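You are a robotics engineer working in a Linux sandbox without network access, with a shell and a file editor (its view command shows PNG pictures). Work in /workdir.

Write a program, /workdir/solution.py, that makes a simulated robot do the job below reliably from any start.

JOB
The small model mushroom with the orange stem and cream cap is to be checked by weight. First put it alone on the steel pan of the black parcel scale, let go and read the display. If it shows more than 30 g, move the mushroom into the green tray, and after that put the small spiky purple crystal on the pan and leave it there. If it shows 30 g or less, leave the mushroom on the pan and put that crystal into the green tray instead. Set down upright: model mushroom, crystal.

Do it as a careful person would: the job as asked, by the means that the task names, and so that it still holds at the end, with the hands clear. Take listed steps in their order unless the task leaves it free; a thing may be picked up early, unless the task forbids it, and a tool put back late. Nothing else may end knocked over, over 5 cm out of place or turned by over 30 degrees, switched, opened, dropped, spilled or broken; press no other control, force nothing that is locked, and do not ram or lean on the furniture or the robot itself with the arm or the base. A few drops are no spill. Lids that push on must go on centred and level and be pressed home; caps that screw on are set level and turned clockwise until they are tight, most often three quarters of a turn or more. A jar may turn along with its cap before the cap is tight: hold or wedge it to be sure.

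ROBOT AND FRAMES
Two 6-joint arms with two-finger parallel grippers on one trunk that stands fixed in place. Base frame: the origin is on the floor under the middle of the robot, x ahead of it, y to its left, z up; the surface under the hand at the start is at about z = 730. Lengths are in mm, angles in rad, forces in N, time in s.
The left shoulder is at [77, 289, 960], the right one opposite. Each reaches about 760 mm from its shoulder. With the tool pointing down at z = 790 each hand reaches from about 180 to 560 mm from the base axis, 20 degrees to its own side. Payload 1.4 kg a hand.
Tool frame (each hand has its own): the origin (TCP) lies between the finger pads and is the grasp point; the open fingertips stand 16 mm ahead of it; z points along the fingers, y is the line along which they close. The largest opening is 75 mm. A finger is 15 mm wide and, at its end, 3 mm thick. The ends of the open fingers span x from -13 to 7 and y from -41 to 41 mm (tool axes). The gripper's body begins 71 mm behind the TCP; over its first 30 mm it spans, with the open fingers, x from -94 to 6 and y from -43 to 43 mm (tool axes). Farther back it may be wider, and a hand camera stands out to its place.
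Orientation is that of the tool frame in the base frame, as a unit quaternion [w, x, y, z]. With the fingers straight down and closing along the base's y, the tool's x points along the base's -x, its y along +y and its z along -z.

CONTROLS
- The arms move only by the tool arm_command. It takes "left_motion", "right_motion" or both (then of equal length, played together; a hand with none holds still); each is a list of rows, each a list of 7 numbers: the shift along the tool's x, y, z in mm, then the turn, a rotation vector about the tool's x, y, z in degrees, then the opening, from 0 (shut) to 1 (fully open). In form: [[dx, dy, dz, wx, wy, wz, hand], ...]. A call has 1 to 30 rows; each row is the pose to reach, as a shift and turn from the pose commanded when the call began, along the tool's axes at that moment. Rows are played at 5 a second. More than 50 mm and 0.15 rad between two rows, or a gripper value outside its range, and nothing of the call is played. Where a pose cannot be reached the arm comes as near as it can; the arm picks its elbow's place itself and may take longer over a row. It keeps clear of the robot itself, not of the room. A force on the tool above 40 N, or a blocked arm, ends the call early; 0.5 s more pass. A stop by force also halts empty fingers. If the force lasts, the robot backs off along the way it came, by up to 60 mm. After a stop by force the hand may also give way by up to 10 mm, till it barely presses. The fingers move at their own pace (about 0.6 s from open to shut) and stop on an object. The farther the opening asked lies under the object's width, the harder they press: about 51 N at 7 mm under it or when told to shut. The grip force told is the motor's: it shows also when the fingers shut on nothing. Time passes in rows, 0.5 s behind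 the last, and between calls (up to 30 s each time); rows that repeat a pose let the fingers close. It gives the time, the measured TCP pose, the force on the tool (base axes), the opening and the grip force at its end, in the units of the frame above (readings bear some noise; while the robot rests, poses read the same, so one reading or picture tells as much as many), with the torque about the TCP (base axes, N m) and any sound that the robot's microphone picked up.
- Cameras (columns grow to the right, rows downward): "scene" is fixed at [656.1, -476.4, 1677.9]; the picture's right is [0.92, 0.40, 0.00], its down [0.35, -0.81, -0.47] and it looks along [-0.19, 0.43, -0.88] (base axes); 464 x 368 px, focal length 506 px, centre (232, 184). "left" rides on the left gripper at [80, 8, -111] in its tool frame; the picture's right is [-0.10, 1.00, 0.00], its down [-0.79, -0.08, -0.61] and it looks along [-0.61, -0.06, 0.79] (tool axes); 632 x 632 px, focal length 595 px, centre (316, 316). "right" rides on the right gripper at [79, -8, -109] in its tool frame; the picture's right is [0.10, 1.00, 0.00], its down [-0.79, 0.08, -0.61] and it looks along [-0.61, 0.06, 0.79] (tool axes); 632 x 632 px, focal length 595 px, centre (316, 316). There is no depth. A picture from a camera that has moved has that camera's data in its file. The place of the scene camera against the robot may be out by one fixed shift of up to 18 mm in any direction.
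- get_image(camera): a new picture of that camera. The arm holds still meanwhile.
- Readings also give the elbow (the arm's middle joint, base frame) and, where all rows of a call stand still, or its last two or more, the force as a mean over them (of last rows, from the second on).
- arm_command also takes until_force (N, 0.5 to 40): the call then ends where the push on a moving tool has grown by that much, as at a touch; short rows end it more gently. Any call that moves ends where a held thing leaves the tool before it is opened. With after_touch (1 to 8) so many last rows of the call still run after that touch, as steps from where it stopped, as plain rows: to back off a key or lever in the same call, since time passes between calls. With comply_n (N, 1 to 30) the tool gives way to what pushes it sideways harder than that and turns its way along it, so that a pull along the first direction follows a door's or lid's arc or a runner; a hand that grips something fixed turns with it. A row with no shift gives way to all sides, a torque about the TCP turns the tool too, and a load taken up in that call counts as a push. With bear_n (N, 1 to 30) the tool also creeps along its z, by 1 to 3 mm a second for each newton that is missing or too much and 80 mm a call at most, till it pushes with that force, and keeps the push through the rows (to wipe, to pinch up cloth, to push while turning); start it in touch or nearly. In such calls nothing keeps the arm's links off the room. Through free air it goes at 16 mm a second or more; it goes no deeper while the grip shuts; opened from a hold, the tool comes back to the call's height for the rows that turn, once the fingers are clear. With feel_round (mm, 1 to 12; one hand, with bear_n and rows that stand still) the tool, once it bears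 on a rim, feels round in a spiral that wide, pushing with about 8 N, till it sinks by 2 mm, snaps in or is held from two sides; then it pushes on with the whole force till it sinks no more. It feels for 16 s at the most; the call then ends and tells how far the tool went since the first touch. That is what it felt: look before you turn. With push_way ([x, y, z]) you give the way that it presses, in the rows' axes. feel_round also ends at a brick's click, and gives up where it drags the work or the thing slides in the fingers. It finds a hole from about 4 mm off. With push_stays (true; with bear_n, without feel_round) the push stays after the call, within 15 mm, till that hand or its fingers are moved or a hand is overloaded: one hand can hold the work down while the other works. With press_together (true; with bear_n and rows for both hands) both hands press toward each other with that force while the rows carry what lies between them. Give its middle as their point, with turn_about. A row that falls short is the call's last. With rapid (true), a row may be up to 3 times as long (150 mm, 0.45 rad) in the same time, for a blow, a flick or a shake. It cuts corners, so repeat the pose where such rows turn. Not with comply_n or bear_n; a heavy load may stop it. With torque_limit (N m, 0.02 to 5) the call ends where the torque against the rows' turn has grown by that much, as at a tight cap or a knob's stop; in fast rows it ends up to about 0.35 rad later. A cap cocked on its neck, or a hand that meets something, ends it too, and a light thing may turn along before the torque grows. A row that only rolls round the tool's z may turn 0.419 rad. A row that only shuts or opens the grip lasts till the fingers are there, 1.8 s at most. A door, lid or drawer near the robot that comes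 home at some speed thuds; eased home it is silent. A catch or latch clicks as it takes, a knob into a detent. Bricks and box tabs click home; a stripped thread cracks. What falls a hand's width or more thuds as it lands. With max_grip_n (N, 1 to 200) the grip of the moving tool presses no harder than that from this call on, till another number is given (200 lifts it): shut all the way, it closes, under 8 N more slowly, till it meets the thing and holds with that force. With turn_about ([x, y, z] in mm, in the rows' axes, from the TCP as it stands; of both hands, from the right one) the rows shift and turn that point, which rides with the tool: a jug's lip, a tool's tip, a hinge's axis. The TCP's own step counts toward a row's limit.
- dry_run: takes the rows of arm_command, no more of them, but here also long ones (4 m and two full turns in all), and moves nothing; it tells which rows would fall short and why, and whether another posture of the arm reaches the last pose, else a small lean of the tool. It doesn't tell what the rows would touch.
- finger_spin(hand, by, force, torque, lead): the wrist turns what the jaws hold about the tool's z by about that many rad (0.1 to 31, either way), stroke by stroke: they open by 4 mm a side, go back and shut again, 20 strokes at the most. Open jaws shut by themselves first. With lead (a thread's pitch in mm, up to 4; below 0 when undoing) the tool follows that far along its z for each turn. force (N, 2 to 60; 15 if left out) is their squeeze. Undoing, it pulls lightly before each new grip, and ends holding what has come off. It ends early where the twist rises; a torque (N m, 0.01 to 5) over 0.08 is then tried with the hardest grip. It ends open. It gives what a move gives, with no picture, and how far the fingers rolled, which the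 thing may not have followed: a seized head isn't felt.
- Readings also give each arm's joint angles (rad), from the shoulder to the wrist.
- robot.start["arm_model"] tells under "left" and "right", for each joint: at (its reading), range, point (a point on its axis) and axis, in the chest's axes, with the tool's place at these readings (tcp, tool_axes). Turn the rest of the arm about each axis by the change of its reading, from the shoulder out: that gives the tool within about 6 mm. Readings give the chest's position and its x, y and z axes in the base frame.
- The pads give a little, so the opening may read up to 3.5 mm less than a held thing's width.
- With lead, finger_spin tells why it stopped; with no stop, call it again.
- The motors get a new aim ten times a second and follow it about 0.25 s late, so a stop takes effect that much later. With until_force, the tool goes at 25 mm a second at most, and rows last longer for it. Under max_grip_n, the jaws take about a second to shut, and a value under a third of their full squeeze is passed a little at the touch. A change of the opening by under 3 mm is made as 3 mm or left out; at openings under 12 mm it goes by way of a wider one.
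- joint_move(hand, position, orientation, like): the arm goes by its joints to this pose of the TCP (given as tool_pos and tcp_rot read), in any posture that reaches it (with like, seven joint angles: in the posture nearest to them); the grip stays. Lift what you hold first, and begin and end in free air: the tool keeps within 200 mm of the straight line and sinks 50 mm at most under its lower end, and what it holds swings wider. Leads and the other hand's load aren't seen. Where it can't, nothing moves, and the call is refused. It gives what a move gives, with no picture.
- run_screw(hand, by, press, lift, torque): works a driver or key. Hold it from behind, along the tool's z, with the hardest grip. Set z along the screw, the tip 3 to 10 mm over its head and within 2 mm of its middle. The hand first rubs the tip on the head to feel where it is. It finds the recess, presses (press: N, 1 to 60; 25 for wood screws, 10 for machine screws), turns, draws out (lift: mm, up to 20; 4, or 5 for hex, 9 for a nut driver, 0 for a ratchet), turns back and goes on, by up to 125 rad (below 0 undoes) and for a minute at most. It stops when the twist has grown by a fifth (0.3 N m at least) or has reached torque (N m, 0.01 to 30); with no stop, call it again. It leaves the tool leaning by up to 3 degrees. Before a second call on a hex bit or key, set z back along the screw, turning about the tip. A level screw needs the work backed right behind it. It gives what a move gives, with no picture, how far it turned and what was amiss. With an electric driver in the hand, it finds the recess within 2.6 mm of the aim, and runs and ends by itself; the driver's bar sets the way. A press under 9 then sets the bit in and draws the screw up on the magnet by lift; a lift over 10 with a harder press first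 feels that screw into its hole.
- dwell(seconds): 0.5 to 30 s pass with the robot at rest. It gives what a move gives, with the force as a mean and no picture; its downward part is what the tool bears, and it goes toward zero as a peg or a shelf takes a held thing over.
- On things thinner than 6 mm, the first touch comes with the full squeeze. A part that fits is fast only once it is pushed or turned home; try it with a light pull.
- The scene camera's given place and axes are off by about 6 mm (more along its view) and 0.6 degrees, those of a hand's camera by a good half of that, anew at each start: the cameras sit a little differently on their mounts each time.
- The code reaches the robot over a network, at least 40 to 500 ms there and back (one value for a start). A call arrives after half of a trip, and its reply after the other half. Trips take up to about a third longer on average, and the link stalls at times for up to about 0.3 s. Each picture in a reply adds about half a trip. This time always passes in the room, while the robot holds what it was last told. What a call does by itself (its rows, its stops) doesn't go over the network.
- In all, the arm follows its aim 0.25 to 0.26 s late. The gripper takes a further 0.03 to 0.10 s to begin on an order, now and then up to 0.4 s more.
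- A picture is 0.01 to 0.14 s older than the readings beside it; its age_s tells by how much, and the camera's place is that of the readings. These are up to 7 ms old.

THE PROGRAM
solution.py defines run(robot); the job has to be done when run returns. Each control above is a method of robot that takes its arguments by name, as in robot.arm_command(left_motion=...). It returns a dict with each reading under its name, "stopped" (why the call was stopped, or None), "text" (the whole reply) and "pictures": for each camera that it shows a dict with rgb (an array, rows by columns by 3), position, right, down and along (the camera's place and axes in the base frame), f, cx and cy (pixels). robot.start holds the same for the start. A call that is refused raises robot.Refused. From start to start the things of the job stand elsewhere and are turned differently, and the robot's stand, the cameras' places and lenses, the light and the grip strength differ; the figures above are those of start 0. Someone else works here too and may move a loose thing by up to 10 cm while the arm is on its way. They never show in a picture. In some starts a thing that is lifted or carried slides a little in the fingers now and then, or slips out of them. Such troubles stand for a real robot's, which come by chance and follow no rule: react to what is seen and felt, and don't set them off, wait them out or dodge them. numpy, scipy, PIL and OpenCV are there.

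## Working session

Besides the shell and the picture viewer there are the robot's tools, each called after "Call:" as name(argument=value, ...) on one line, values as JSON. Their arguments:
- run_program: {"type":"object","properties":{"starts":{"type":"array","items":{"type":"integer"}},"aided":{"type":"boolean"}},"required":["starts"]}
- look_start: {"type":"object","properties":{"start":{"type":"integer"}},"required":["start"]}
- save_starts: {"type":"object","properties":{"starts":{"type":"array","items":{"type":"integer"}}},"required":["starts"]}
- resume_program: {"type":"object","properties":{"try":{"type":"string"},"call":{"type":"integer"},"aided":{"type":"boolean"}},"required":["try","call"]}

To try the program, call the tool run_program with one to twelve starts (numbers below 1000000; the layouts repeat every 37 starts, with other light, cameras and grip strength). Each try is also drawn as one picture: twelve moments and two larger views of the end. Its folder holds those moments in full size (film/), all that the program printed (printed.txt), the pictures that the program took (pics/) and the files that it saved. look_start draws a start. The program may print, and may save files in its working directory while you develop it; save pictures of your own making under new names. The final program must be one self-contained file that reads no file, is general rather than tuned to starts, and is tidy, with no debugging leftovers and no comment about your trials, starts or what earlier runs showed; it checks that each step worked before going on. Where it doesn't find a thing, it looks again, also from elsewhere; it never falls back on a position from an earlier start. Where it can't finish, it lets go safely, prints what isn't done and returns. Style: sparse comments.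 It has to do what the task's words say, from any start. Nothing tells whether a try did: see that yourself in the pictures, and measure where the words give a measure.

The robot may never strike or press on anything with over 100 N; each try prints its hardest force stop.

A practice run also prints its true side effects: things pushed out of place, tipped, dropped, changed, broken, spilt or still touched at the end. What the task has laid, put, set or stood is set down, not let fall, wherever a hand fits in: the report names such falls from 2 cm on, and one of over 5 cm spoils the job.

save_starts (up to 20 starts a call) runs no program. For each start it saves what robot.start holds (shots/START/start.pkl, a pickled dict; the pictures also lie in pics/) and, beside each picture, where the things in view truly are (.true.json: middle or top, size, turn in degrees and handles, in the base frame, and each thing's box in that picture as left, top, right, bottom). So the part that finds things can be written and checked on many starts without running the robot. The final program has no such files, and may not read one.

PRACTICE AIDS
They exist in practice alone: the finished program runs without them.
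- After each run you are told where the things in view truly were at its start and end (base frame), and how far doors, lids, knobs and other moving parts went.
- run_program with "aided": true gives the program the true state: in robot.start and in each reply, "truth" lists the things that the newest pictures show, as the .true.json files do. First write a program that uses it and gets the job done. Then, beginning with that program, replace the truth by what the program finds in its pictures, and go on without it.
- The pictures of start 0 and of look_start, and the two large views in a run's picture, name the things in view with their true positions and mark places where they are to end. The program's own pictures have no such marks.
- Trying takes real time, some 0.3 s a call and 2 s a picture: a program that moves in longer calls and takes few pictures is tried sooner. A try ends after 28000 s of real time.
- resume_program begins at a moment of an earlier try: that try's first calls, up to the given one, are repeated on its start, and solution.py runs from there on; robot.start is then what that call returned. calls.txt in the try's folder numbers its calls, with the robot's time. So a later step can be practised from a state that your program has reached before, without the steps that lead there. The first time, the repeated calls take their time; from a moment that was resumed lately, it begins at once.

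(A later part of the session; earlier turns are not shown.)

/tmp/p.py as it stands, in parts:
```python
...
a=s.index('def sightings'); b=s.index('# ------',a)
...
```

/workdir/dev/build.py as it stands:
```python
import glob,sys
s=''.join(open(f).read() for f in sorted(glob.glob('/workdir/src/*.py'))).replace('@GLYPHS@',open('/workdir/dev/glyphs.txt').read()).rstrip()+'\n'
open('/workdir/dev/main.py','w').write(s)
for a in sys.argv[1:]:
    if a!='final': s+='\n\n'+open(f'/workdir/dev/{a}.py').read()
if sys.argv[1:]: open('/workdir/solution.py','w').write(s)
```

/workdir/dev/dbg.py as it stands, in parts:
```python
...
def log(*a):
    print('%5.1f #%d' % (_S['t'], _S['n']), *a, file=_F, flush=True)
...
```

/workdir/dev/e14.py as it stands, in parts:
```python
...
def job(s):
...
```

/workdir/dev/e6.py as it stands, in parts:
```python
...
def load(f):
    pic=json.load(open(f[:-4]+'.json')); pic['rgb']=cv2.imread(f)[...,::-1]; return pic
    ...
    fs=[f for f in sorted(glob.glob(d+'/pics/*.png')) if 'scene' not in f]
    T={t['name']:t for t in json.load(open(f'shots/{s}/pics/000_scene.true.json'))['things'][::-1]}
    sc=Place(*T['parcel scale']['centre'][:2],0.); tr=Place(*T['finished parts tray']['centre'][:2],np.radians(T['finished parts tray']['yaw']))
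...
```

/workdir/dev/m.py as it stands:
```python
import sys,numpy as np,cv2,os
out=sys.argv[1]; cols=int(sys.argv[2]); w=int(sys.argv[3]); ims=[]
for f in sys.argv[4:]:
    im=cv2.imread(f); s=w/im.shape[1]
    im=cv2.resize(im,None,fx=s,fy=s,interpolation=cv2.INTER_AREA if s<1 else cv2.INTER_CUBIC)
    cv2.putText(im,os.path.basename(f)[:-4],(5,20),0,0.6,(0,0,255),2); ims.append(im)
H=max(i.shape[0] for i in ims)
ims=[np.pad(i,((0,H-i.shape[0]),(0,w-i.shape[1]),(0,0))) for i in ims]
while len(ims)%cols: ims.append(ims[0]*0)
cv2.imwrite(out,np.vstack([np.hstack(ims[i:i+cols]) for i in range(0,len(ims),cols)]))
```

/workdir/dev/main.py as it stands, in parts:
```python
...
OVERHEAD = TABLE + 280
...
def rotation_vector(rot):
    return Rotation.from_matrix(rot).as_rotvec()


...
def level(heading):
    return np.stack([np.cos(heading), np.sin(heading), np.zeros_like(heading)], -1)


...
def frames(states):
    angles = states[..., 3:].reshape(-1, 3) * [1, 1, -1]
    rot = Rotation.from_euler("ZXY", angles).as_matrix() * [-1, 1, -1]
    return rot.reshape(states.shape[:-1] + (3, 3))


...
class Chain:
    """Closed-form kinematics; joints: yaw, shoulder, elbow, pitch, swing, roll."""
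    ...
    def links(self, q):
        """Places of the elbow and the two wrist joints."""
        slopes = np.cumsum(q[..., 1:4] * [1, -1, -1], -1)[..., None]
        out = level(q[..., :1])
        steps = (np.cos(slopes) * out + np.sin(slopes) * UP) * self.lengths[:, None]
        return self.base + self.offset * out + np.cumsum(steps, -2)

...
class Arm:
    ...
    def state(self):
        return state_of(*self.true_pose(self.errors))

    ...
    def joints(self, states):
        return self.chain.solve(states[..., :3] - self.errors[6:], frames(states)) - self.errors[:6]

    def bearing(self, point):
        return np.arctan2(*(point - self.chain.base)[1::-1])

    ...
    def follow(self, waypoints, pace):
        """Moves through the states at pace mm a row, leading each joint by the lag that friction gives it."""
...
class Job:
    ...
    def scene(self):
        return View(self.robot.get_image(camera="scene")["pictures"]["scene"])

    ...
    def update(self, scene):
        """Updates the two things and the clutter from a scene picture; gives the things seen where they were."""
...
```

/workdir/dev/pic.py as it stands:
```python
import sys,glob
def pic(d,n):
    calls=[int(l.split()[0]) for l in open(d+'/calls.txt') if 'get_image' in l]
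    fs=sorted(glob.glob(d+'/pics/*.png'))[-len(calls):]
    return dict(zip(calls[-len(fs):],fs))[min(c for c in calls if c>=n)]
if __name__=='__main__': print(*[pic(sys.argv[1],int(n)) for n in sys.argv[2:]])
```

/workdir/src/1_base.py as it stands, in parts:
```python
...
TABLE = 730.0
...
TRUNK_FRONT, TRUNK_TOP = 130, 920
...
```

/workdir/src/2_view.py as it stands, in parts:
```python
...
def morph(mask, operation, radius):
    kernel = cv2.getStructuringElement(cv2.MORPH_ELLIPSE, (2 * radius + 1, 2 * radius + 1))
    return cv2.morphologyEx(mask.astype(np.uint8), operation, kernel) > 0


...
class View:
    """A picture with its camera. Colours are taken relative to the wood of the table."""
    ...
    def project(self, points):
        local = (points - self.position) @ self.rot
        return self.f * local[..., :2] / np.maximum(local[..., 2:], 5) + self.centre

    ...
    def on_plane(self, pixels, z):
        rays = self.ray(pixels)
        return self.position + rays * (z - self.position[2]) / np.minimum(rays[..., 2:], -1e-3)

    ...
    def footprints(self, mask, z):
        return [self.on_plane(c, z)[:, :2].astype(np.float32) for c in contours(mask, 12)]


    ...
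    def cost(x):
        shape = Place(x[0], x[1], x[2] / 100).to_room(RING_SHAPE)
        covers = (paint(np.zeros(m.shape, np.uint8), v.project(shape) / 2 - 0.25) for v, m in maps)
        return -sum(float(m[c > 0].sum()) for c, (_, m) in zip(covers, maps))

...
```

```bash
cd /workdir && cat > dev/after.sh <<'EOF'
#!/bin/bash
# usage: after.sh dir pattern n
sed 's/array//g; s/np.float64//g; s/  */ /g; s/[()]//g; s/\[ /[/g; s/,//g' $1/log.txt | sed -n '/TOPPLE/,$p' | grep -E "$2" | sed -E 's/([0-9])\.[0-9]*/\1/g' | cut -c1-${W:-170} | head -${3:-40}
EOF
chmod +x dev/after.sh; dev/after.sh runs/016_start40 'TOPPLE|measure|cheapest|TROUBLE|candidates mush' 16; dev/after.sh runs/016_start41 'TOPPLE|measure|cheapest|TROUBLE|candidates mush|grip|follow|MOVED|STOP' 60
```

```text
 70 #45 TOPPLE mushroom [490 25 748 ] 290 [495 2 795 -70 1 -15]
 92 #53 candidates mushroom []
 92 #53 candidates mushroom []
 96 #55 measure mushroom None exp [535 -218 731] true [535 -122 753] 87 -7
103 #57 measure mushroom None exp [535 -218 731] true [535 -122 753] 87 -7
109 #59 measure mushroom None exp [645 -218 730 ] true [535 -122 753] 87 -7
116 #61 measure mushroom None exp [645 -218 730 ] true [535 -122 753] 87 -7
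122 #63 measure mushroom [539 -145 750] [-2 57 ] exp [590 -123 730 ] true [535 -122 753] 87 -7
122 #63 cheapest_move 15 'left' [536 -93 752 -87 0  44] [484 112 795 -125 0  -40 ]
122 #63 cheapest_move 15 'left' [536 -93 752 -87 0  44] [484 112 795 -125 0  -40 ]
138 #66 measure mushroom None exp [539 -145 750] true [535 -122 753] 87 -7
138 #66 pick TROUBLE the mushroom is not where it was
148 #70 candidates mushroom []
148 #70 candidates mushroom []
153 #72 measure mushroom [538 -144 750] [-3 56] exp [539 -145 750] true [535 -122 753] 87 -7
153 #72 cheapest_move 14 'left' [535 -93 753  -86 0  44] [484 112 795 -125 0  -40 ]
 58 #38 TOPPLE mushroom [458 -44 730 ] 235 [443 -61 775 -72 44 0]
 64 #39 follow r to [443 -61 790 -72 44 0] err [-3 -2 -3 0 -1 0] lead [2 2 6] w 47
 65 #40 follow r to [443 -61 775 -72 44 0] err [-2 -1 -1 0 -0 0] lead [3 3 2] w 47
 66 #41 grip 75 74 [442 -62 774]
 68 #42 follow r to [443 -61 820 -72 44 0] err [0 0 -0 0 0 -0] lead [0 3 5] w 74
 72 #43 grip 0 0 [442 -60 819]
 74 #44 follow r to [438 -49 875 -72 43 0] err [-0 -0 0 -0 0 -0] lead [1 2 5] w 0
 76 #45 grip 75 74 [438 -50 875]
 80 #46 follow r to [272 -497 1010 -43 0 20] err [2 -0 -0 -0 0 0] lead [-0 -3 0] w 74
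 80 #47 candidates mushroom []
 80 #47 candidates mushroom []
 83 #48 follow r to [371 -221 895 -8 0 17] err [-0 0 -1 -0 -0 -0] lead [2 1 1] w 74
 83 #49 measure mushroom None exp [510 -234 730] true [445 -90 752] 84 145
 89 #50 follow r to [340 -265 961 8 0 25] err [0 -0 1 -0 0 0] lead [-2 -0 -1] w 74
 89 #51 measure mushroom [466 -73 751] [-34 -45] exp [510 -234 730] true [445 -90 752] 84 145
 89 #51 cheapest_move 46 'right' [435  -114  753  52 0  40] [415 72 796 -55 0  -45 ]
 89 #51 cheapest_move 37 'right' [434 -114 754 52 0  25] [335 185 755 90  0  22]
 99 #52 follow r to [409 -148 810 52 0 25] err [0 0 1 -0 0 0] lead [0 1 -1] w 74
 99 #53 measure mushroom [468 -67 750] [-34 -45] exp [466 -73 751] true [445 -90 752] 84 145
100 #54 follow r to [411 -141 810 52 0 25] err [1 -0 0 0 -0 -0] lead [0 0 -2 ] w 74
100 #55 measure mushroom [469  -67 751 ] [-35 -45] exp [468 -67 750] true [445 -90 752] 84 145
103 #56 follow r to [437 -108 760 52 0 25] err [-0 0 0 -0 -0 0 ] lead [1 0 -2] w 74
104 #57 follow r to [437 -108 754 52 0 25] err [0 -0 0 -0 0 -0] lead [1 0 -2] w 74
106 #58 grip 0 47 [438 -107 754]
108 #59 follow r to [438 -107 780 52 -0 25] err [-3 -2 -4 -0 0 -0] lead [5 3 7] w 47
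108 #60 check_hold grip in tool [-5 0 3] axis [-34 -45] foot [466 -69 772] true [441 -92 773] 84 146
113 #61 follow r to [333 181 782 90 -0 22] err [0 -1 0 -0 0 -0] lead [-2 2 -3] w 47
113 #62 check_hold grip in tool [-5 0 3] axis [-0 -56] foot [333 230 775] true [326 198 773] 80 -175
115 #64 follow r to [333 181 767 90 -0 22] err [-0 2 0 0 0 0] lead [-3 -3 -9] w 47
115 #65 check_hold grip in tool [-5 0 3] axis [0 -56] foot [333 234 761] true [326 202 759] 81 -175
123 #72 grip 56 56 [333 185 760]
124 #73 grip 66 66 [333 184 760]
126 #74 MOVED parcel scale tare button [314 35 749] [315 30 749]
126 #74 MOVED parcel scale [400 90 739] [399 87 739]
126 #74 follow r to [334 142 816 90 -1 25] err [-3 -7 -6 -0 -1 3] lead [1 3 6] w 66
126 #75 measure mushroom None exp [333 236 756] true [326 205 752] 84 -177
132 #76 follow TROUBLE the right arm stopped: it fell short
132 #76 locate TROUBLE the right arm stopped: it fell short
132 #77 candidates mushroom []
132 #77 candidates mushroom []
135 #78 follow TROUBLE the left arm stopped: it fell short
135 #78 locate TROUBLE the left arm stopped: it fell short
138 #79 follow l to [272 497 1010 43 0 20] err [-2 -0 -4 0 -0 -0] lead [2 2 3] w 74
138 #80 candidates mushroom []
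138 #80 candidates mushroom []
141 #81 follow TROUBLE the left arm stopped: it fell short
141 #81 locate TROUBLE the left arm stopped: it fell short
143 #82 follow l to [272 497 1010 43 0 20] err [-1 0 -2 -0 0 0] lead [0 1 1] w 74
143 #83 candidates mushroom []
143 #83 candidates mushroom []
147 #84 follow TROUBLE the left arm stopped: it fell short
147 #84 locate TROUBLE the left arm stopped: it fell short
149 #85 follow l to [272 497 1010 43 0 20] err [-2 -0 -2 0 0 0] lead [2 1 1] w 74
149 #86 candidates mushroom []
149 #86 candidates mushroom []
152 #87 follow TROUBLE the left arm stopped: it fell short
152 #87 locate TROUBLE the left arm stopped: it fell short
155 #88 follow l to [272 497 1010 43 0 20] err [-2 1 -3 -0 0 0] lead [2 0 3] w 74
155 #89 candidates mushroom []
155 #89 candidates mushroom []
```

View /workdir/runs/016_start41/film.png

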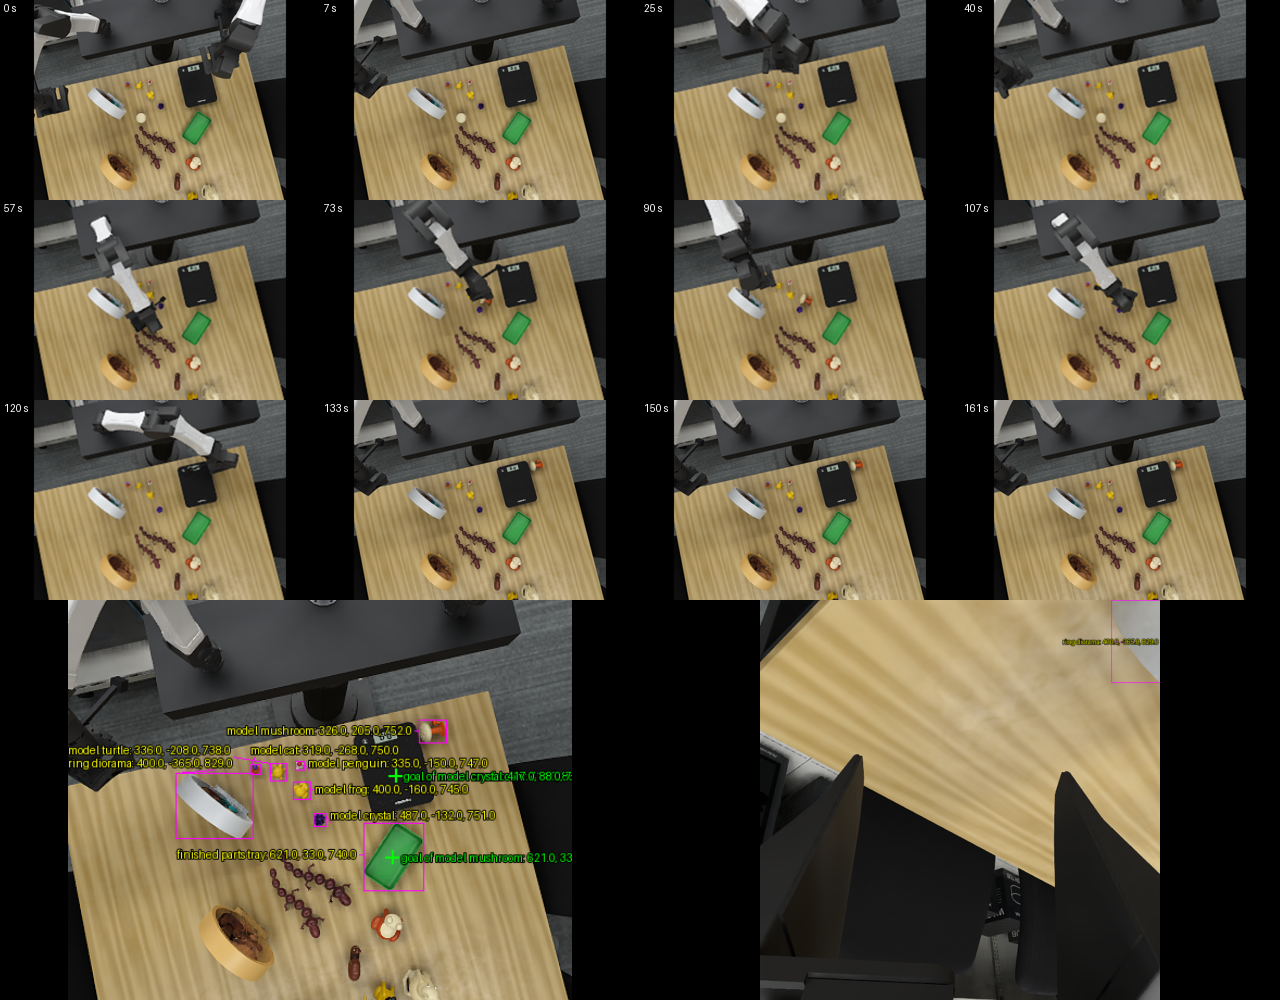

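```bash
cd /workdir && sed -n '76p;78p' runs/016_start41/calls.txt | cut -c1-300; grep -E "#7[5-9] route" runs/016_start41/log.txt | cut -c1-200; python3 dev/m.py /tmp/m.png 3 520 $(python3 dev/pic.py runs/016_start40 53 63 66) $(python3 dev/pic.py runs/016_start41 47 53 75) ; ls runs/016_start41/pics | sed -n '88,100p' | tr '\n' ' '; python3 - <<'EOF'
import pickle,sys
sys.path.insert(0,'/workdir/dev')
from main import *
s=pickle.load(open('/workdir/shots/41/start.pkl','rb'))
for side in ('left','right'):
    c=Chain(s['arm_model'][side],np.array(s['chest position'])); print(np.degrees(c.low).round(),np.degrees(c.high).round(),c.lengths,c.tool,c.base,c.offset)
EOF
```

```text
76 132.5 s arm_command
78 135.6 s arm_command
126.6 #75 route [311.5 -76.  876.2  45.8  -2.   25.9] [ 291.8 -286.8  943.1    1.4   -1.    23. ] cost [0.1 0.  0. ]
132.5 #77 route [266.2 421.6 975.1  23.    0.1  21.6] [244.6 322.6 952.    0.7   0.   23.6] cost [0. 0. 0.]
135.6 #78 route [261.8 378.9 966.   12.9  -0.   22.5] [269.5 424.6 994.5  26.6  -0.   21.2] cost [0. 0. 0.]
[-173.  -28.  -12.  -74.  -88. -118.] [148. 178. 161. 102.  88. 118.] [263.96583112 252.24276005  74.00308109] [ 4.40225861e+01 -3.29424499e-02  1.66300502e+02] [ 59.9 300.  960.1] 19.962464777677138
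[-148.  -28.  -12.  -74.  -88. -118.] [173. 178. 161. 102.  88. 118.] [263.95995908 252.23215497  73.97921669] [ 4.39391023e+01 -1.94046721e-03  1.66297891e+02] [  59.9 -300.   960.1] 19.99024762227822
```

View /tmp/m.png

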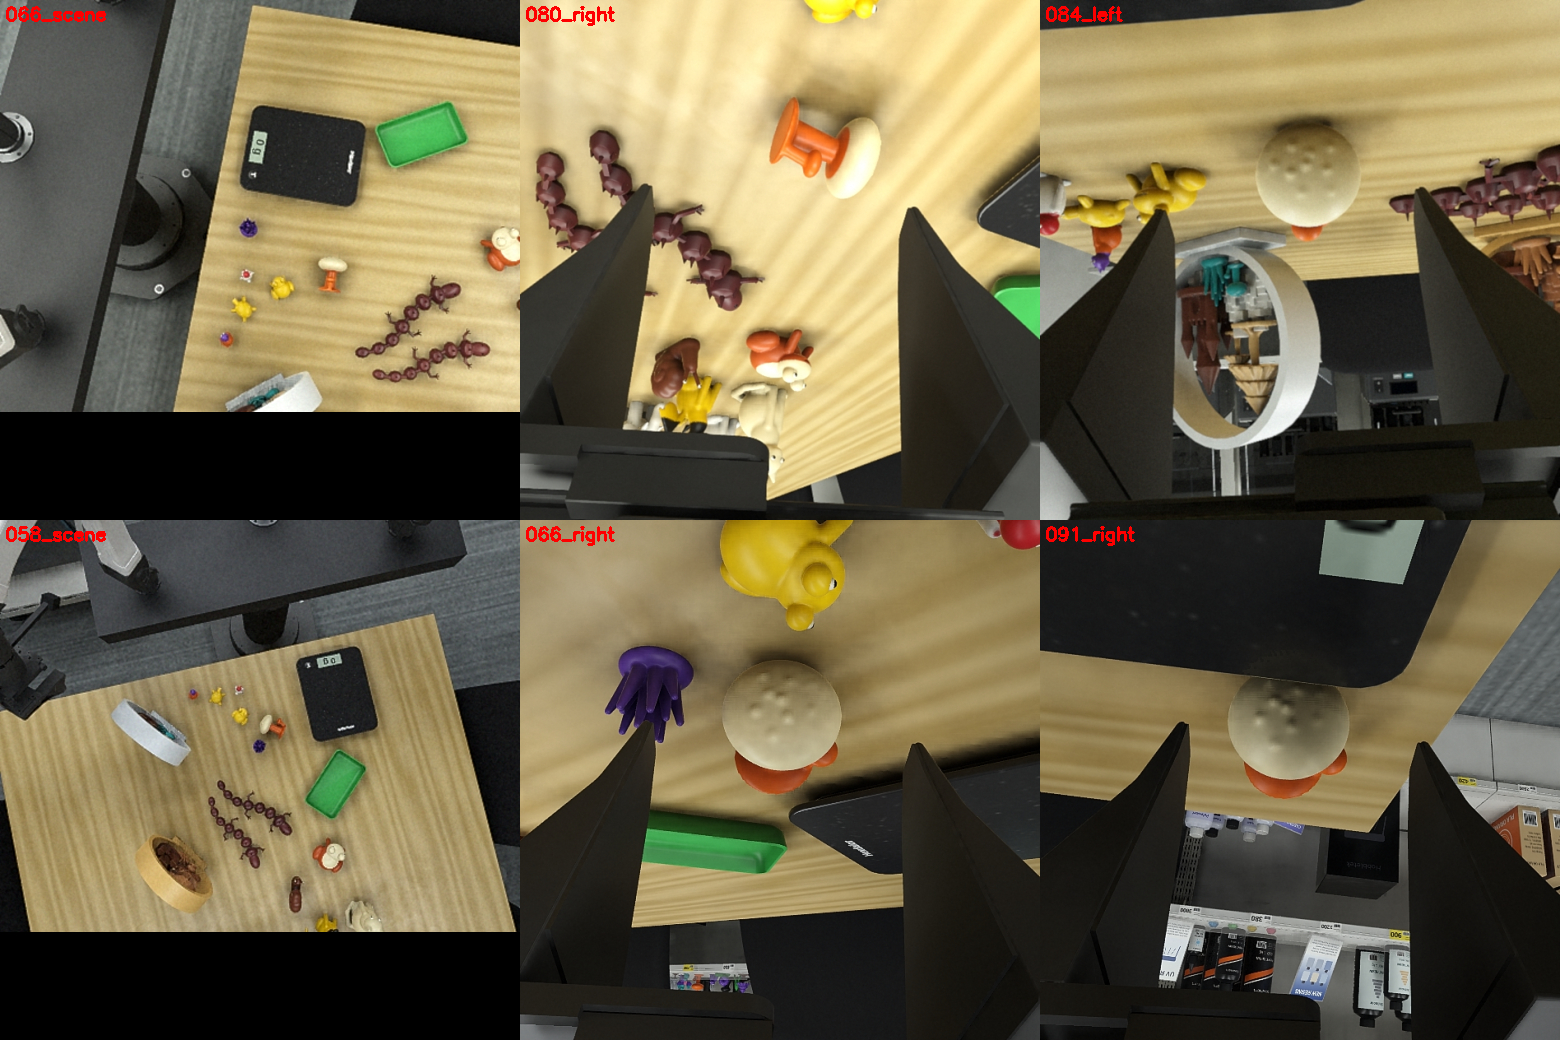

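```bash
cd /workdir && python3 dev/build.py && cp dev/main.py solution.py && cat >> solution.py <<'EOF'


def run(robot):
    j = Job(robot); out = open('log.txt', 'w')
    for arm in j.arms:
        arm.follow([np.r_[arm.state[:2], OVERHEAD, arm.state[3], 0, 0.35], arm.home], 36)
    arm = j.arms[1]
    def dry(s):
        p, r = arm.aim
        row = np.r_[(s[:3] - p) @ r, np.degrees(rotation_vector(r.T @ frames(s))), 1].tolist()
        return robot.dry_run(right_motion=[row])['text']
    import pickle; res = []
    rng = np.random.default_rng(0)
    for n in range(260):
        b = rng.uniform(-0.8, 1.1); r = rng.uniform(150, 330)
        s = np.r_[(arm.chain.base + r * level(b))[:2], rng.uniform(800, 1030), b + rng.uniform(-1.2, 1.2), 0, rng.uniform(-0.2, 0.9)]
        res.append((s, dry(s)))
    pickle.dump(res, open('dry.pkl', 'wb'))
    for s, t in res[:12]: print(s.round(1), t, file=out)
    real = robot.arm_command
    class R:
        Refused = robot.Refused
        def arm_command(**k):
            r = real(**k); print(len(k['right_motion']), r['text'][:600], file=out); return r
    arm.robot = R; d = np.array([1, 1, 1, 57.3, 57.3, 57.3])
    arm.follow([np.array([380, -300, 1010, 0, 0, 25]) / d, np.array([380, -50, 1010, 45, 0, 25]) / d, np.array([331, 135, 840, 90, 0, 25]) / d], 36)
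    try: arm.follow([np.array([311, -76, 876, 45.8, -2, 26]) / d, np.array([285, -287, 943, 1.4, -1, 23]) / d, arm.home], 36)
    except Trouble as e: print(e, file=out)
    out.close()
EOF
```

```text
(no output)
```

Call:
run_program(starts=[41], aided=true)

```text
start 41: the program ran to its end; ended at 82 s after 264 calls; force stops 0; side effects: none; picture: runs/017_start41/film.png
truly, at the start (base frame, mm): model mushroom middle [505.0, -232.0, 761.0], turned -160.0 degrees; parcel scale pan top [418.0, 90.0, 748.0], turned -90.0 degrees; finished parts tray middle [621.0, 33.0, 740.0], turned 134.0 degrees; model crystal middle [470.0, -121.0, 751.0], turned -19.0 degrees; ring diorama middle [400.0, -365.0, 829.0], turned -142.0 degrees; parcel scale tare button middle [314.0, 35.0, 749.0], slid to -0.0 (shut 0.0, open 2.0); parcel scale middle [400.0, 90.0, 739.0], turned -90.0 degrees; model cat middle [319.0, -268.0, 750.0], turned -126.0 degrees; model penguin middle [335.0, -150.0, 747.0], turned -144.0 degrees; model turtle middle [336.0, -208.0, 738.0], turned -121.0 degrees; model frog middle [400.0, -160.0, 745.0], turned -142.0 degrees; first jointed lizard sixth link middle [560.0, -248.0, 735.0], turned to -14.0 degrees (shut -30.0, open 30.0); second jointed lizard sixth link middle [595.0, -280.0, 735.0], turned to -14.0 degrees (shut -30.0, open 30.0); second jointed lizard fifth link middle [622.0, -279.0, 735.0], turned to -22.0 degrees (shut -30.0, open 30.0)
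truly, at the end (base frame, mm): model mushroom middle [505.0, -232.0, 761.0], turned -160.0 degrees; parcel scale pan top [418.0, 90.0, 748.0], turned -90.0 degrees; finished parts tray middle [621.0, 33.0, 740.0], turned 134.0 degrees; model crystal middle [470.0, -121.0, 751.0], turned -19.0 degrees; ring diorama middle [400.0, -365.0, 829.0], turned -142.0 degrees; model cat middle [319.0, -268.0, 750.0], turned -126.0 degrees; model turtle middle [336.0, -208.0, 738.0], turned -121.0 degrees; model penguin middle [335.0, -150.0, 747.0], turned -144.0 degrees; model frog middle [400.0, -160.0, 745.0], turned -142.0 degrees
truly, parts that move: parcel scale tare button slides from 0 (shut) to 2 (open) mm: -0 at the start, -0 to -0 on the way, -0 at the end; first jointed lizard sixth link turns from -30 (shut) to 30 (open) degrees: -14 at the start, -14 to -14 on the way, -14 at the end; second jointed lizard sixth link turns from -30 (shut) to 30 (open) degrees: -14 at the start, -14 to -14 on the way, -14 at the end; second jointed lizard fifth link turns from -30 (shut) to 30 (open) degrees: -22 at the start, -22 to -22 on the way, -22 at the end; first jointed lizard first link turns from -30 (shut) to 30 (open) degrees: 14 at the start, 14 to 14 on the way, 14 at the end; first jointed lizard second link turns from -30 (shut) to 30 (open) degrees: 18 at the start, 18 to 18 on the way, 18 at the end; first jointed lizard third link turns from -30 (shut) to 30 (open) degrees: 8 at the start, 8 to 8 on the way, 8 at the end; first jointed lizard fourth link turns from -30 (shut) to 30 (open) degrees: -16 at the start, -16 to -16 on the way, -16 at the end
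```

```bash
cd /workdir && cut -c1-420 runs/017_start41/log.txt | grep -v -E "^(left_|right_(ft|grip|grasp|wrist|joint|tcp|elb)|time|chest)"
```

```text
[ 2.420e+02 -2.208e+02  8.094e+02 -8.000e-01  0.000e+00  7.000e-01] right hand would fall short: row 1 (row 1: the arm would meet the robot's body; short by 37.0 mm and 0.035 rad; no clear posture reaches the last pose from here; it does with the tool turned by [0.175, 0.192, 0.0] rad about the base axes)
[ 2.140e+02 -9.160e+01  9.678e+02  1.000e+00  0.000e+00  8.000e-01] right hand would fall short: row 1 (row 1: the arm would meet the robot's body; short by 127.0 mm and 0.559 rad; another posture of the arm reaches the last pose)
[ 1.700e+02 -1.974e+02  9.972e+02 -4.000e-01  0.000e+00  6.000e-01] every row is in reach
[ 3.327e+02 -4.373e+02  9.245e+02 -9.000e-01  0.000e+00  3.000e-01] every row is in reach
[ 1.865e+02 -4.170e+02  9.542e+02 -4.000e-01  0.000e+00  5.000e-01] every row is in reach
[ 3.8860e+02 -3.2340e+02  1.0256e+03  4.0000e-01  0.0000e+00  5.0000e-01] every row is in reach
[ 2.521e+02 -1.930e+02  8.311e+02  1.000e+00  0.000e+00  4.000e-01] every row is in reach
[ 2.9210e+02 -3.4960e+02  1.0046e+03  8.0000e-01  0.0000e+00  2.0000e-01] every row is in reach
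[ 2.594e+02 -2.414e+02  9.367e+02 -1.000e-01  0.000e+00  2.000e-01] every row is in reach
[ 1.798e+02 -1.515e+02  9.433e+02 -1.000e-01  0.000e+00  7.000e-01] every row is in reach
[ 2.0810e+02 -1.7630e+02  1.0016e+03 -4.0000e-01  0.0000e+00  2.0000e-01] every row is in reach
[ 2.611e+02 -4.137e+02  9.832e+02 -1.200e+00  0.000e+00 -1.000e-01] every row is in reach
22 time_s: 76.5
right_tool_pos: [330.3, 135.7, 840.9]
21 time_s: 81.4
right_tool_pos: [271.4, -496.9, 1009.1]
```

```bash
cd /workdir && cp dev/main.py solution.py && cat >> solution.py <<'EOF'


def run(robot):
    j = Job(robot); out = open('log.txt', 'w')
    for arm in j.arms:
        arm.follow([np.r_[arm.state[:2], OVERHEAD, arm.state[3], 0, 0.35], arm.home], 36)
    arm = j.arms[1]; d = np.array([1, 1, 1, 57.3, 57.3, 57.3])
    arm.follow([np.array([420, -260, 1010, 5, 0, 25]) / d], 36)
    def dry(s):
        p, r = arm.aim; b = arm.bearing(s[:3])
        far = np.r_[(arm.chain.base + max(400, norm((s[:3] - arm.chain.base)[:2])) * level(min(b, 0.7)))[:2], s[2:]]
        rows = [np.r_[(t[:3] - p) @ r, np.degrees(rotation_vector(r.T @ frames(t))), 1].tolist() for t in (far, s)]
        return robot.dry_run(right_motion=rows)['text']
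    import pickle; res = []
    rng = np.random.default_rng(1)
    while len(res) < 600:
        b = rng.uniform(-0.8, 1.2); r = rng.uniform(130, 300) if len(res) % 3 else rng.uniform(250, 600)
        if len(res) % 3 == 0: b = rng.uniform(0.7, 1.25)
        s = np.r_[(arm.chain.base + r * level(b))[:2], rng.uniform(750, 1000), b + rng.uniform(-1.3, 1.3), 0, rng.uniform(-0.8, 1.0)]
        q = arm.joints(s)
        if np.minimum(q - arm.chain.low, arm.chain.high - q).min() > 0.1 and q[2] > 0.2: res.append((s, dry(s)))
    pickle.dump(res, open('dry.pkl', 'wb'))
    real = robot.arm_command
    class R:
        Refused = robot.Refused
        def arm_command(**k):
            r = real(**k); print(r['stopped'], list(r), r['text'], file=out); return r
    arm = j.arms[0]; arm.robot = R
    for x in (240, 200, 160):
        try: arm.follow([np.array([x, 223, 923, -22, 0, 27]) / d], 36)
        except Trouble as e: print(e, file=out)
    out.close()
EOF
```

```text
(no output)
```

Call:
run_program(starts=[41], aided=true)

```text
start 41: the program ran to its end; ended at 164 s after 606 calls; force stops 0; side effects: none; picture: runs/018_start41/film.png
truly, at the start (base frame, mm): model mushroom middle [505.0, -232.0, 761.0], turned -160.0 degrees; parcel scale pan top [418.0, 90.0, 748.0], turned -90.0 degrees; finished parts tray middle [621.0, 33.0, 740.0], turned 134.0 degrees; model crystal middle [470.0, -121.0, 751.0], turned -19.0 degrees; ring diorama middle [400.0, -365.0, 829.0], turned -142.0 degrees; parcel scale tare button middle [314.0, 35.0, 749.0], slid to -0.0 (shut 0.0, open 2.0); parcel scale middle [400.0, 90.0, 739.0], turned -90.0 degrees; model cat middle [319.0, -268.0, 750.0], turned -126.0 degrees; model penguin middle [335.0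, -150.0, 747.0], turned -144.0 degrees; model turtle middle [336.0, -208.0, 738.0], turned -121.0 degrees; model frog middle [400.0, -160.0, 745.0], turned -142.0 degrees; first jointed lizard sixth link middle [560.0, -248.0, 735.0], turned to -14.0 degrees (shut -30.0, open 30.0); second jointed lizard sixth link middle [595.0, -280.0, 735.0], turned to -14.0 degrees (shut -30.0, open 30.0); second jointed lizard fifth link middle [622.0, -279.0, 735.0], turned to -22.0 degrees (shut -30.0, open 30.0)
truly, at the end (base frame, mm): model mushroom middle [505.0, -232.0, 761.0], turned -160.0 degrees; parcel scale pan top [418.0, 90.0, 748.0], turned -90.0 degrees; finished parts tray middle [621.0, 33.0, 740.0], turned 134.0 degrees; model crystal middle [470.0, -121.0, 751.0], turned -19.0 degrees; ring diorama middle [400.0, -365.0, 829.0], turned -142.0 degrees; model cat middle [319.0, -268.0, 750.0], turned -126.0 degrees; model frog middle [400.0, -160.0, 745.0], turned -142.0 degrees; model turtle middle [336.0, -208.0, 738.0], turned -121.0 degrees; model penguin middle [335.0, -150.0, 747.0], turned -144.0 degrees; first jointed lizard sixth link middle [560.0, -248.0, 735.0], turned to -14.0 degrees (shut -30.0, open 30.0); first jointed lizard fifth link middle [587.0, -236.0, 736.0], turned to -22.0 degrees (shut -30.0, open 30.0); parcel scale middle [400.0, 90.0, 739.0], turned -90.0 degrees; second jointed lizard sixth link middle [595.0, -280.0, 735.0], turned to -14.0 degrees (shut -30.0, open 30.0); parcel scale tare button middle [314.0, 35.0, 749.0], slid to -0.0 (shut 0.0, open 2.0); first jointed lizard fourth link middle [610.0, -217.0, 736.0], turned to -16.0 degrees (shut -30.0, open 30.0); second jointed lizard fifth link middle [622.0, -279.0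, 735.0], turned to -22.0 degrees (shut -30.0, open 30.0)
truly, parts that move: parcel scale tare button slides from 0 (shut) to 2 (open) mm: -0 at the start, -0 to -0 on the way, -0 at the end; first jointed lizard sixth link turns from -30 (shut) to 30 (open) degrees: -14 at the start, -14 to -14 on the way, -14 at the end; second jointed lizard sixth link turns from -30 (shut) to 30 (open) degrees: -14 at the start, -14 to -14 on the way, -14 at the end; second jointed lizard fifth link turns from -30 (shut) to 30 (open) degrees: -22 at the start, -22 to -22 on the way, -22 at the end; first jointed lizard fifth link turns from -30 (shut) to 30 (open) degrees: -22 at the start, -22 to -22 on the way, -22 at the end; first jointed lizard fourth link turns from -30 (shut) to 30 (open) degrees: -16 at the start, -16 to -16 on the way, -16 at the end; first jointed lizard third link turns from -30 (shut) to 30 (open) degrees: 8 at the start, 8 to 8 on the way, 8 at the end; second jointed lizard fourth link turns from -30 (shut) to 30 (open) degrees: -16 at the start, -16 to -16 on the way, -16 at the end
```

```bash
cd /workdir && cut -c1-520 runs/018_start41/log.txt | grep -v -E "^(right_|left_(ft|grip|grasp|wrist|joint|tcp|elb)|time|chest)"; cat dev/e14.py | head -24
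```

```text
None ['stopped', 'text', 'time_s', 'left_tool_pos', 'left_tcp_rot', 'left_wrist_force', 'left_ft_torque', 'left_grip_width', 'left_grasp_force', 'left_joint angles', 'left_elbow', 'left hand out of reach, approached as far as the arm can', 'right_tool_pos', 'right_tcp_rot', 'right_wrist_force', 'right_ft_torque', 'right_grip_width', 'right_grasp_force', 'right_joint angles', 'right_elbow', "left joints allow a turn about the tool's z of", 'chest position', 'chest axes', 'truth', 'pictures'] time_s: 162.4
left_tool_pos: [247.7, 288.3, 942.6]
left hand out of reach, approached as far as the arm can: row 7 (row 7: the arm would meet the robot's body; short by 5.0 mm and 0.017 rad)
left joints allow a turn about the tool's z of: [2.094, -2.269]
the left arm stopped: it fell short
None ['stopped', 'text', 'time_s', 'left_tool_pos', 'left_tcp_rot', 'left_wrist_force', 'left_ft_torque', 'left_grip_width', 'left_grasp_force', 'left_joint angles', 'left_elbow', 'left hand out of reach, approached as far as the arm can', 'right_tool_pos', 'right_tcp_rot', 'right_wrist_force', 'right_ft_torque', 'right_grip_width', 'right_grasp_force', 'right_joint angles', 'right_elbow', "left joints allow a turn about the tool's z of", 'chest position', 'chest axes', 'truth', 'pictures'] time_s: 163.3
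left_tool_pos: [247.7, 288.3, 942.6]
left hand out of reach, approached as far as the arm can: row 1 (row 1: the arm would meet the robot's body; short by 29.0 mm and 0.087 rad)
left joints allow a turn about the tool's z of: [2.094, -2.269]
the left arm stopped: it fell short
None ['stopped', 'text', 'time_s', 'left_tool_pos', 'left_tcp_rot', 'left_wrist_force', 'left_ft_torque', 'left_grip_width', 'left_grasp_force', 'left_joint angles', 'left_elbow', 'left hand out of reach, approached as far as the arm can', 'right_tool_pos', 'right_tcp_rot', 'right_wrist_force', 'right_ft_torque', 'right_grip_width', 'right_grasp_force', 'right_joint angles', 'right_elbow', "left joints allow a turn about the tool's z of", 'chest position', 'chest axes', 'truth', 'pictures'] time_s: 164.3
left_tool_pos: [247.7, 288.3, 942.6]
left hand out of reach, approached as far as the arm can: row 1 (row 1: the arm would meet the robot's body; short by 30.0 mm and 0.07 rad)
left joints allow a turn about the tool's z of: [2.094, -2.269]
the left arm stopped: it fell short
from e6 import *
def job(s):
    class R: start=pickle.load(open(f'shots/{s}/start.pkl','rb'))
    j=Job(R); T={}
    for c in ('scene','left','right'):
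        for t in json.load(open(f'shots/{s}/pics/000_{c}.true.json'))['things']: T.setdefault(t['name'],t)
    r=j.room; r.scale=Place(*T['parcel scale']['centre'][:2],0.); r.tray=Place(*T['finished parts tray']['centre'][:2],np.radians(T['finished parts tray']['yaw']))
    r.ring=Place(r.scale.x,r.scale.y-455,np.radians(38)); r.unknown_below=TABLE
    for k in (MUSHROOM,CRYSTAL): r.poses[k]=Pose(np.r_[T['model '+k.name]['centre'][:2],TABLE],UP)
    r.map_clutter([View(R.start['pictures']['scene'])]); return j
def gap(j,a,st,k):
    S={}; j.room.risk=lambda c,r,skip=None:S.update(c=c,r=r) or 0
    a.cost(st,k,k.opening); del j.room.risk
    own=j.room.ring.to_own(S['c']); g=np.hypot(np.maximum(np.hypot(own[:,0],own[:,2]-RING_MIDDLE)-95,0),np.maximum(abs(own[:,1])-25,0))-S['r']; return int(g.min()),int(g.argmin())
D=[1,1,1,57.3,57.3,57.3]
if __name__=='__main__':
  for s in range(27):
    j=job(s); sp=j.room.spots('pan')
    c,m=cheapest_move(j.arms,MUSHROOM,[j.room.poses[MUSHROOM]]+[Pose(p,UP) for p,_ in sp],[np.inf]+[c for _,c in sp])
    print(s,round(c,1),m.arm.side,np.int32(m.pick*D),gap(j,m.arm,m.pick,MUSHROOM),gap(j,m.arm,stand_off(MUSHROOM,m.pick),MUSHROOM))
```

```bash
cd /workdir && cat > dev/e20.py <<'EOF'
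import sys,re; sys.path.insert(0,'dev')
from e14 import *
j=job(41); a=j.arms[1]
res=pickle.load(open('runs/018_start41/dry.pkl','rb'))
import collections
print(collections.Counter(re.sub(r'-?[\d.]+','#',t.split(';')[0]) for s,t in res))
rows=[]
for s,t in res:
    if 'row 1' in t or 'rows 1' in t: continue
    bad='short' in t; by=float(re.search(r'short by ([\d.]+)',t).group(1)) if bad else 0
    S={}; j.room.risk=lambda c,r,skip=None:S.update(c=c,r=r) or 0
    a.cost(s); c,r=S['c'],S['r']; q=a.joints(s); L=a.chain.links(q)
    sh=a.chain.base+a.chain.offset*level(q[0])
    def above(flat,top):
        rise=c[:,2]-top; return np.hypot(np.maximum(flat,0),np.maximum(rise,0))+np.minimum(np.maximum(flat,rise),0)
    trunk=above(c[:,0]-TRUNK_FRONT,TRUNK_TOP)-r
    up=(norm(c[:-5,None]-np.linspace(sh,L[0],8),axis=-1).min(1)-r[:-5])
    base=above(norm((c-a.chain.base)[:,:2],axis=1),960)[:-5]-r[:-5]
    rows.append((bad,by,trunk.min(),trunk.argmin(),up.min(),up.argmin(),base.min(),*np.degrees(q),*s[:3]))
R=np.array(rows); print(len(R),R[:,0].sum())
np.set_printoptions(precision=0)
G=R[R[:,0]==0]; B=R[R[:,0]==1]
print('good trunk',np.sort(G[:,2])[:10],'up',np.sort(G[:,4])[:10],'base',np.sort(G[:,6])[:10])
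B2=B[B[:,2]>0]; print(np.int32(B2[np.argsort(-B2[:,4])][:30]))
EOF
python3 dev/e20.py
```

```text
Counter({'every row is in reach': 412, "right hand would fall short: row # (row #: the arm would meet the robot's body": 86, 'right hand would fall short: row #, # (row #: joint # at its end (# is at the shoulder)': 53, 'right hand would fall short: row # (row #: joint # at its end (# is at the shoulder)': 47, "right hand would fall short: row #, # (row #: the arm can't take that pose from this posture": 1, "right hand would fall short: row # (row #: the arm can't take that pose from this posture": 1})
498 86.0
good trunk [-80. -65. -63. -58. -52. -50. -50. -48. -47. -44.] up [32. 39. 39. 42. 43. 44. 44. 44. 45. 45.] base [42. 42. 48. 49. 53. 55. 56. 58. 60. 62.]
[[   1    6   10   10  240   10  358   71   47   88    1   -2    2  237  201  787]
 [   1   14   11   21  213   10  210   58   63  111   18   -6   13  255    6  772]
 [   1    6    5   21  206   10  238   45   60  108   38   -6   54  264  -62  760]
 [   1   16   11   15  201   21  286   70   49   71   73   -3  -30  212   27  829]
 [   1   30    4   15  194   10  227   61   74  121    7   20  -26  197   41  812]
 [   1    5   24   14  192   10  218   61   79  104   63   -2   57  169  -41  870]
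 [   1    7   13   21  190   21  185   40   66  116   30   -7   38  279 -107  761]
 [   1    9   24   14  164   10  178   53   73  132    0   17  -26  221  -29  771]
 [   1    8   26   21  154   21  216   57   55   85   74    5   21  188  -37  831]
 [   1   33    1   14  154   21  152   61   66  115   34    0   -9  194  -61  766]
 [   1   15   11   21  148   21  162   59   71  110   42    0   -2  209  -48  809]
 [   1    4   24   14  145   21  183   58   61   98   67   -5  -19  215 -101  818]
 [   1   13   23   14  141   21  142   52   62  116   42   -2  -22  214 -139  756]
 [   1   19   12   14  139   21  288   66   42   52   92    3   14  185   48  869]
 [   1    9   15   21  127   10  137   19   78  138   14  -18   49  286 -240  758]
 [   1    5   33   16  121   21  144   17   64  115   64   23   38  191 -162  821]
 [   1   15   17   19  110   21  116  -50   49  115   57   20   27  208 -358  767]
 [   1   27    1   21  110   10   81   30   78  147   -8    1   -1  266 -174  751]
 [   1   14   18   19  104   10  110  -35   79  141   27   -1   57  214 -368  755]
 [   1    9   11   21  100   21   99    3   54  124   49   20   31  176 -214  764]
 [   1   21    3   21   99   10   82  -17   89  149   -3    1   -1  297 -370  781]
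 [   1    9   26   16   68   21   86  -19   70  124   60   12   25  193 -291  810]
 [   1    8   15   21   66   10   86   17  106  152   15  -46   53  277 -331  829]
 [   1    5    8   19   44   21   64  -42   84  125   57    0   -3  174 -408  827]
 [   1    9   23   11   29   21   47   68  133  129   54   -2    2  139 -105  955]
 [   1   14   52   18   28   21   53  -14  108  124   72    0   -8  192 -339  899]
 [   1   11   26   21   27   21   45    7  113  130   56    2   -7  241 -275  885]
 [   1    8   41   21   26   21   44  -21  112  127   60   -2    8  226 -364  893]
 [   1   16   46   18   22   21   41   -7  120  127   71   -3   18  203 -315  912]
 [   1   26   43   19   15   21   34   -6  113  128   68   -1   13  199 -310  892]]
```

```bash
cd /workdir && cat > dev/e21.py <<'EOF'
import sys; sys.path.insert(0,'dev')
from e6 import *
from pic import pic
L=[(pic('runs/016_start40',53),(535,-122)),(pic('runs/016_start41',47),(445,-90)),(pic('runs/016_start41',77),(326,205))]
fs=sorted(glob.glob('runs/012_start26/pics/*scene.png')); L.append((fs[-1],(626,-238)))
L+=[(f'shots/{s}/pics/000_scene.png',[t for t in json.load(open(f'shots/{s}/pics/000_scene.true.json'))['things'] if t['name']=='model mushroom'][0]['centre'][:2]) for s in (0,40)]
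L+=[(L[1][0],(790,-10)),(L[0][0],(840,-10))]
out=[]
for f,p in L:
    v=View(load(f)); u,w=np.int32(v.project(np.r_[p,753.]))
    ground = cv2.medianBlur(v.rgb[..., 2].copy(), int(v.f / 16) * 2 + 1)
    raw=v.cream & (v.smooth[..., 2] > 1.24 * ground); caps=morph(raw,cv2.MORPH_OPEN,2)
    m=np.dstack([raw*120+caps*135,caps*255,v.orange*255]).astype(np.uint8)
    c=lambda im:cv2.resize(cv2.getRectSubPix(np.ascontiguousarray(im),(61,61),(float(u),float(w))),(183,183),interpolation=cv2.INTER_NEAREST)
    out.append(np.vstack([c(v.rgb[...,::-1]),c(m)]))
    z=TABLE+48; stems = v.on_plane(np.argwhere(v.orange)[:, ::-1], z)[:, :2]; pixel = ((v.position[2] - z) / v.f) ** 2
    for o in v.footprints(caps,z):
        mid,sides,_=cv2.minAreaRect(o)
        if norm(np.subtract(mid,p))<70: print(f,np.array(sides),round(pixel*np.sum(norm(stems-mid,axis=1)<62)),round(cv2.contourArea(o)/(np.pi/4*sides[0]*sides[1]),2))
    print('   orange',[(int(cv2.contourArea(o)),np.array(cv2.minAreaRect(o)[1])) for o in v.footprints(v.orange,755) if norm(o.mean(0)-p)<70])
cv2.imwrite('/tmp/m.png',np.hstack(out))
EOF
python3 dev/e21.py
```

```text
runs/016_start40/pics/066_scene.png [46.1 19.2] 626 0.97
   orange [(534, array([27.9, 33.8]))]
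runs/016_start41/pics/058_scene.png [18.4 41.9] 985 0.95
   orange [(878, array([34.6, 36.1]))]
runs/016_start41/pics/094_scene.png [33.8 18.8] 1068 0.9
   orange [(987, array([34.1, 37.2]))]
runs/012_start26/pics/100_scene.png [18.9 42. ] 995 0.9
   orange [(839, array([37.5, 32.3]))]
shots/0/pics/000_scene.png [48.2 48.1] 57 0.99
   orange []
shots/40/pics/000_scene.png [46.2 47.1] 0 1.05
   orange []
runs/016_start41/pics/058_scene.png [43.  56.9] 1264 0.93
   orange [(779, array([30.4, 65.5])), (171, array([ 9.6, 29.1]))]
runs/016_start40/pics/066_scene.png [34.9 57.5] 1210 0.9
runs/016_start40/pics/066_scene.png [ 9.9 10.3] 852 0.87
   orange [(1083, array([36.2, 74.1]))]
```

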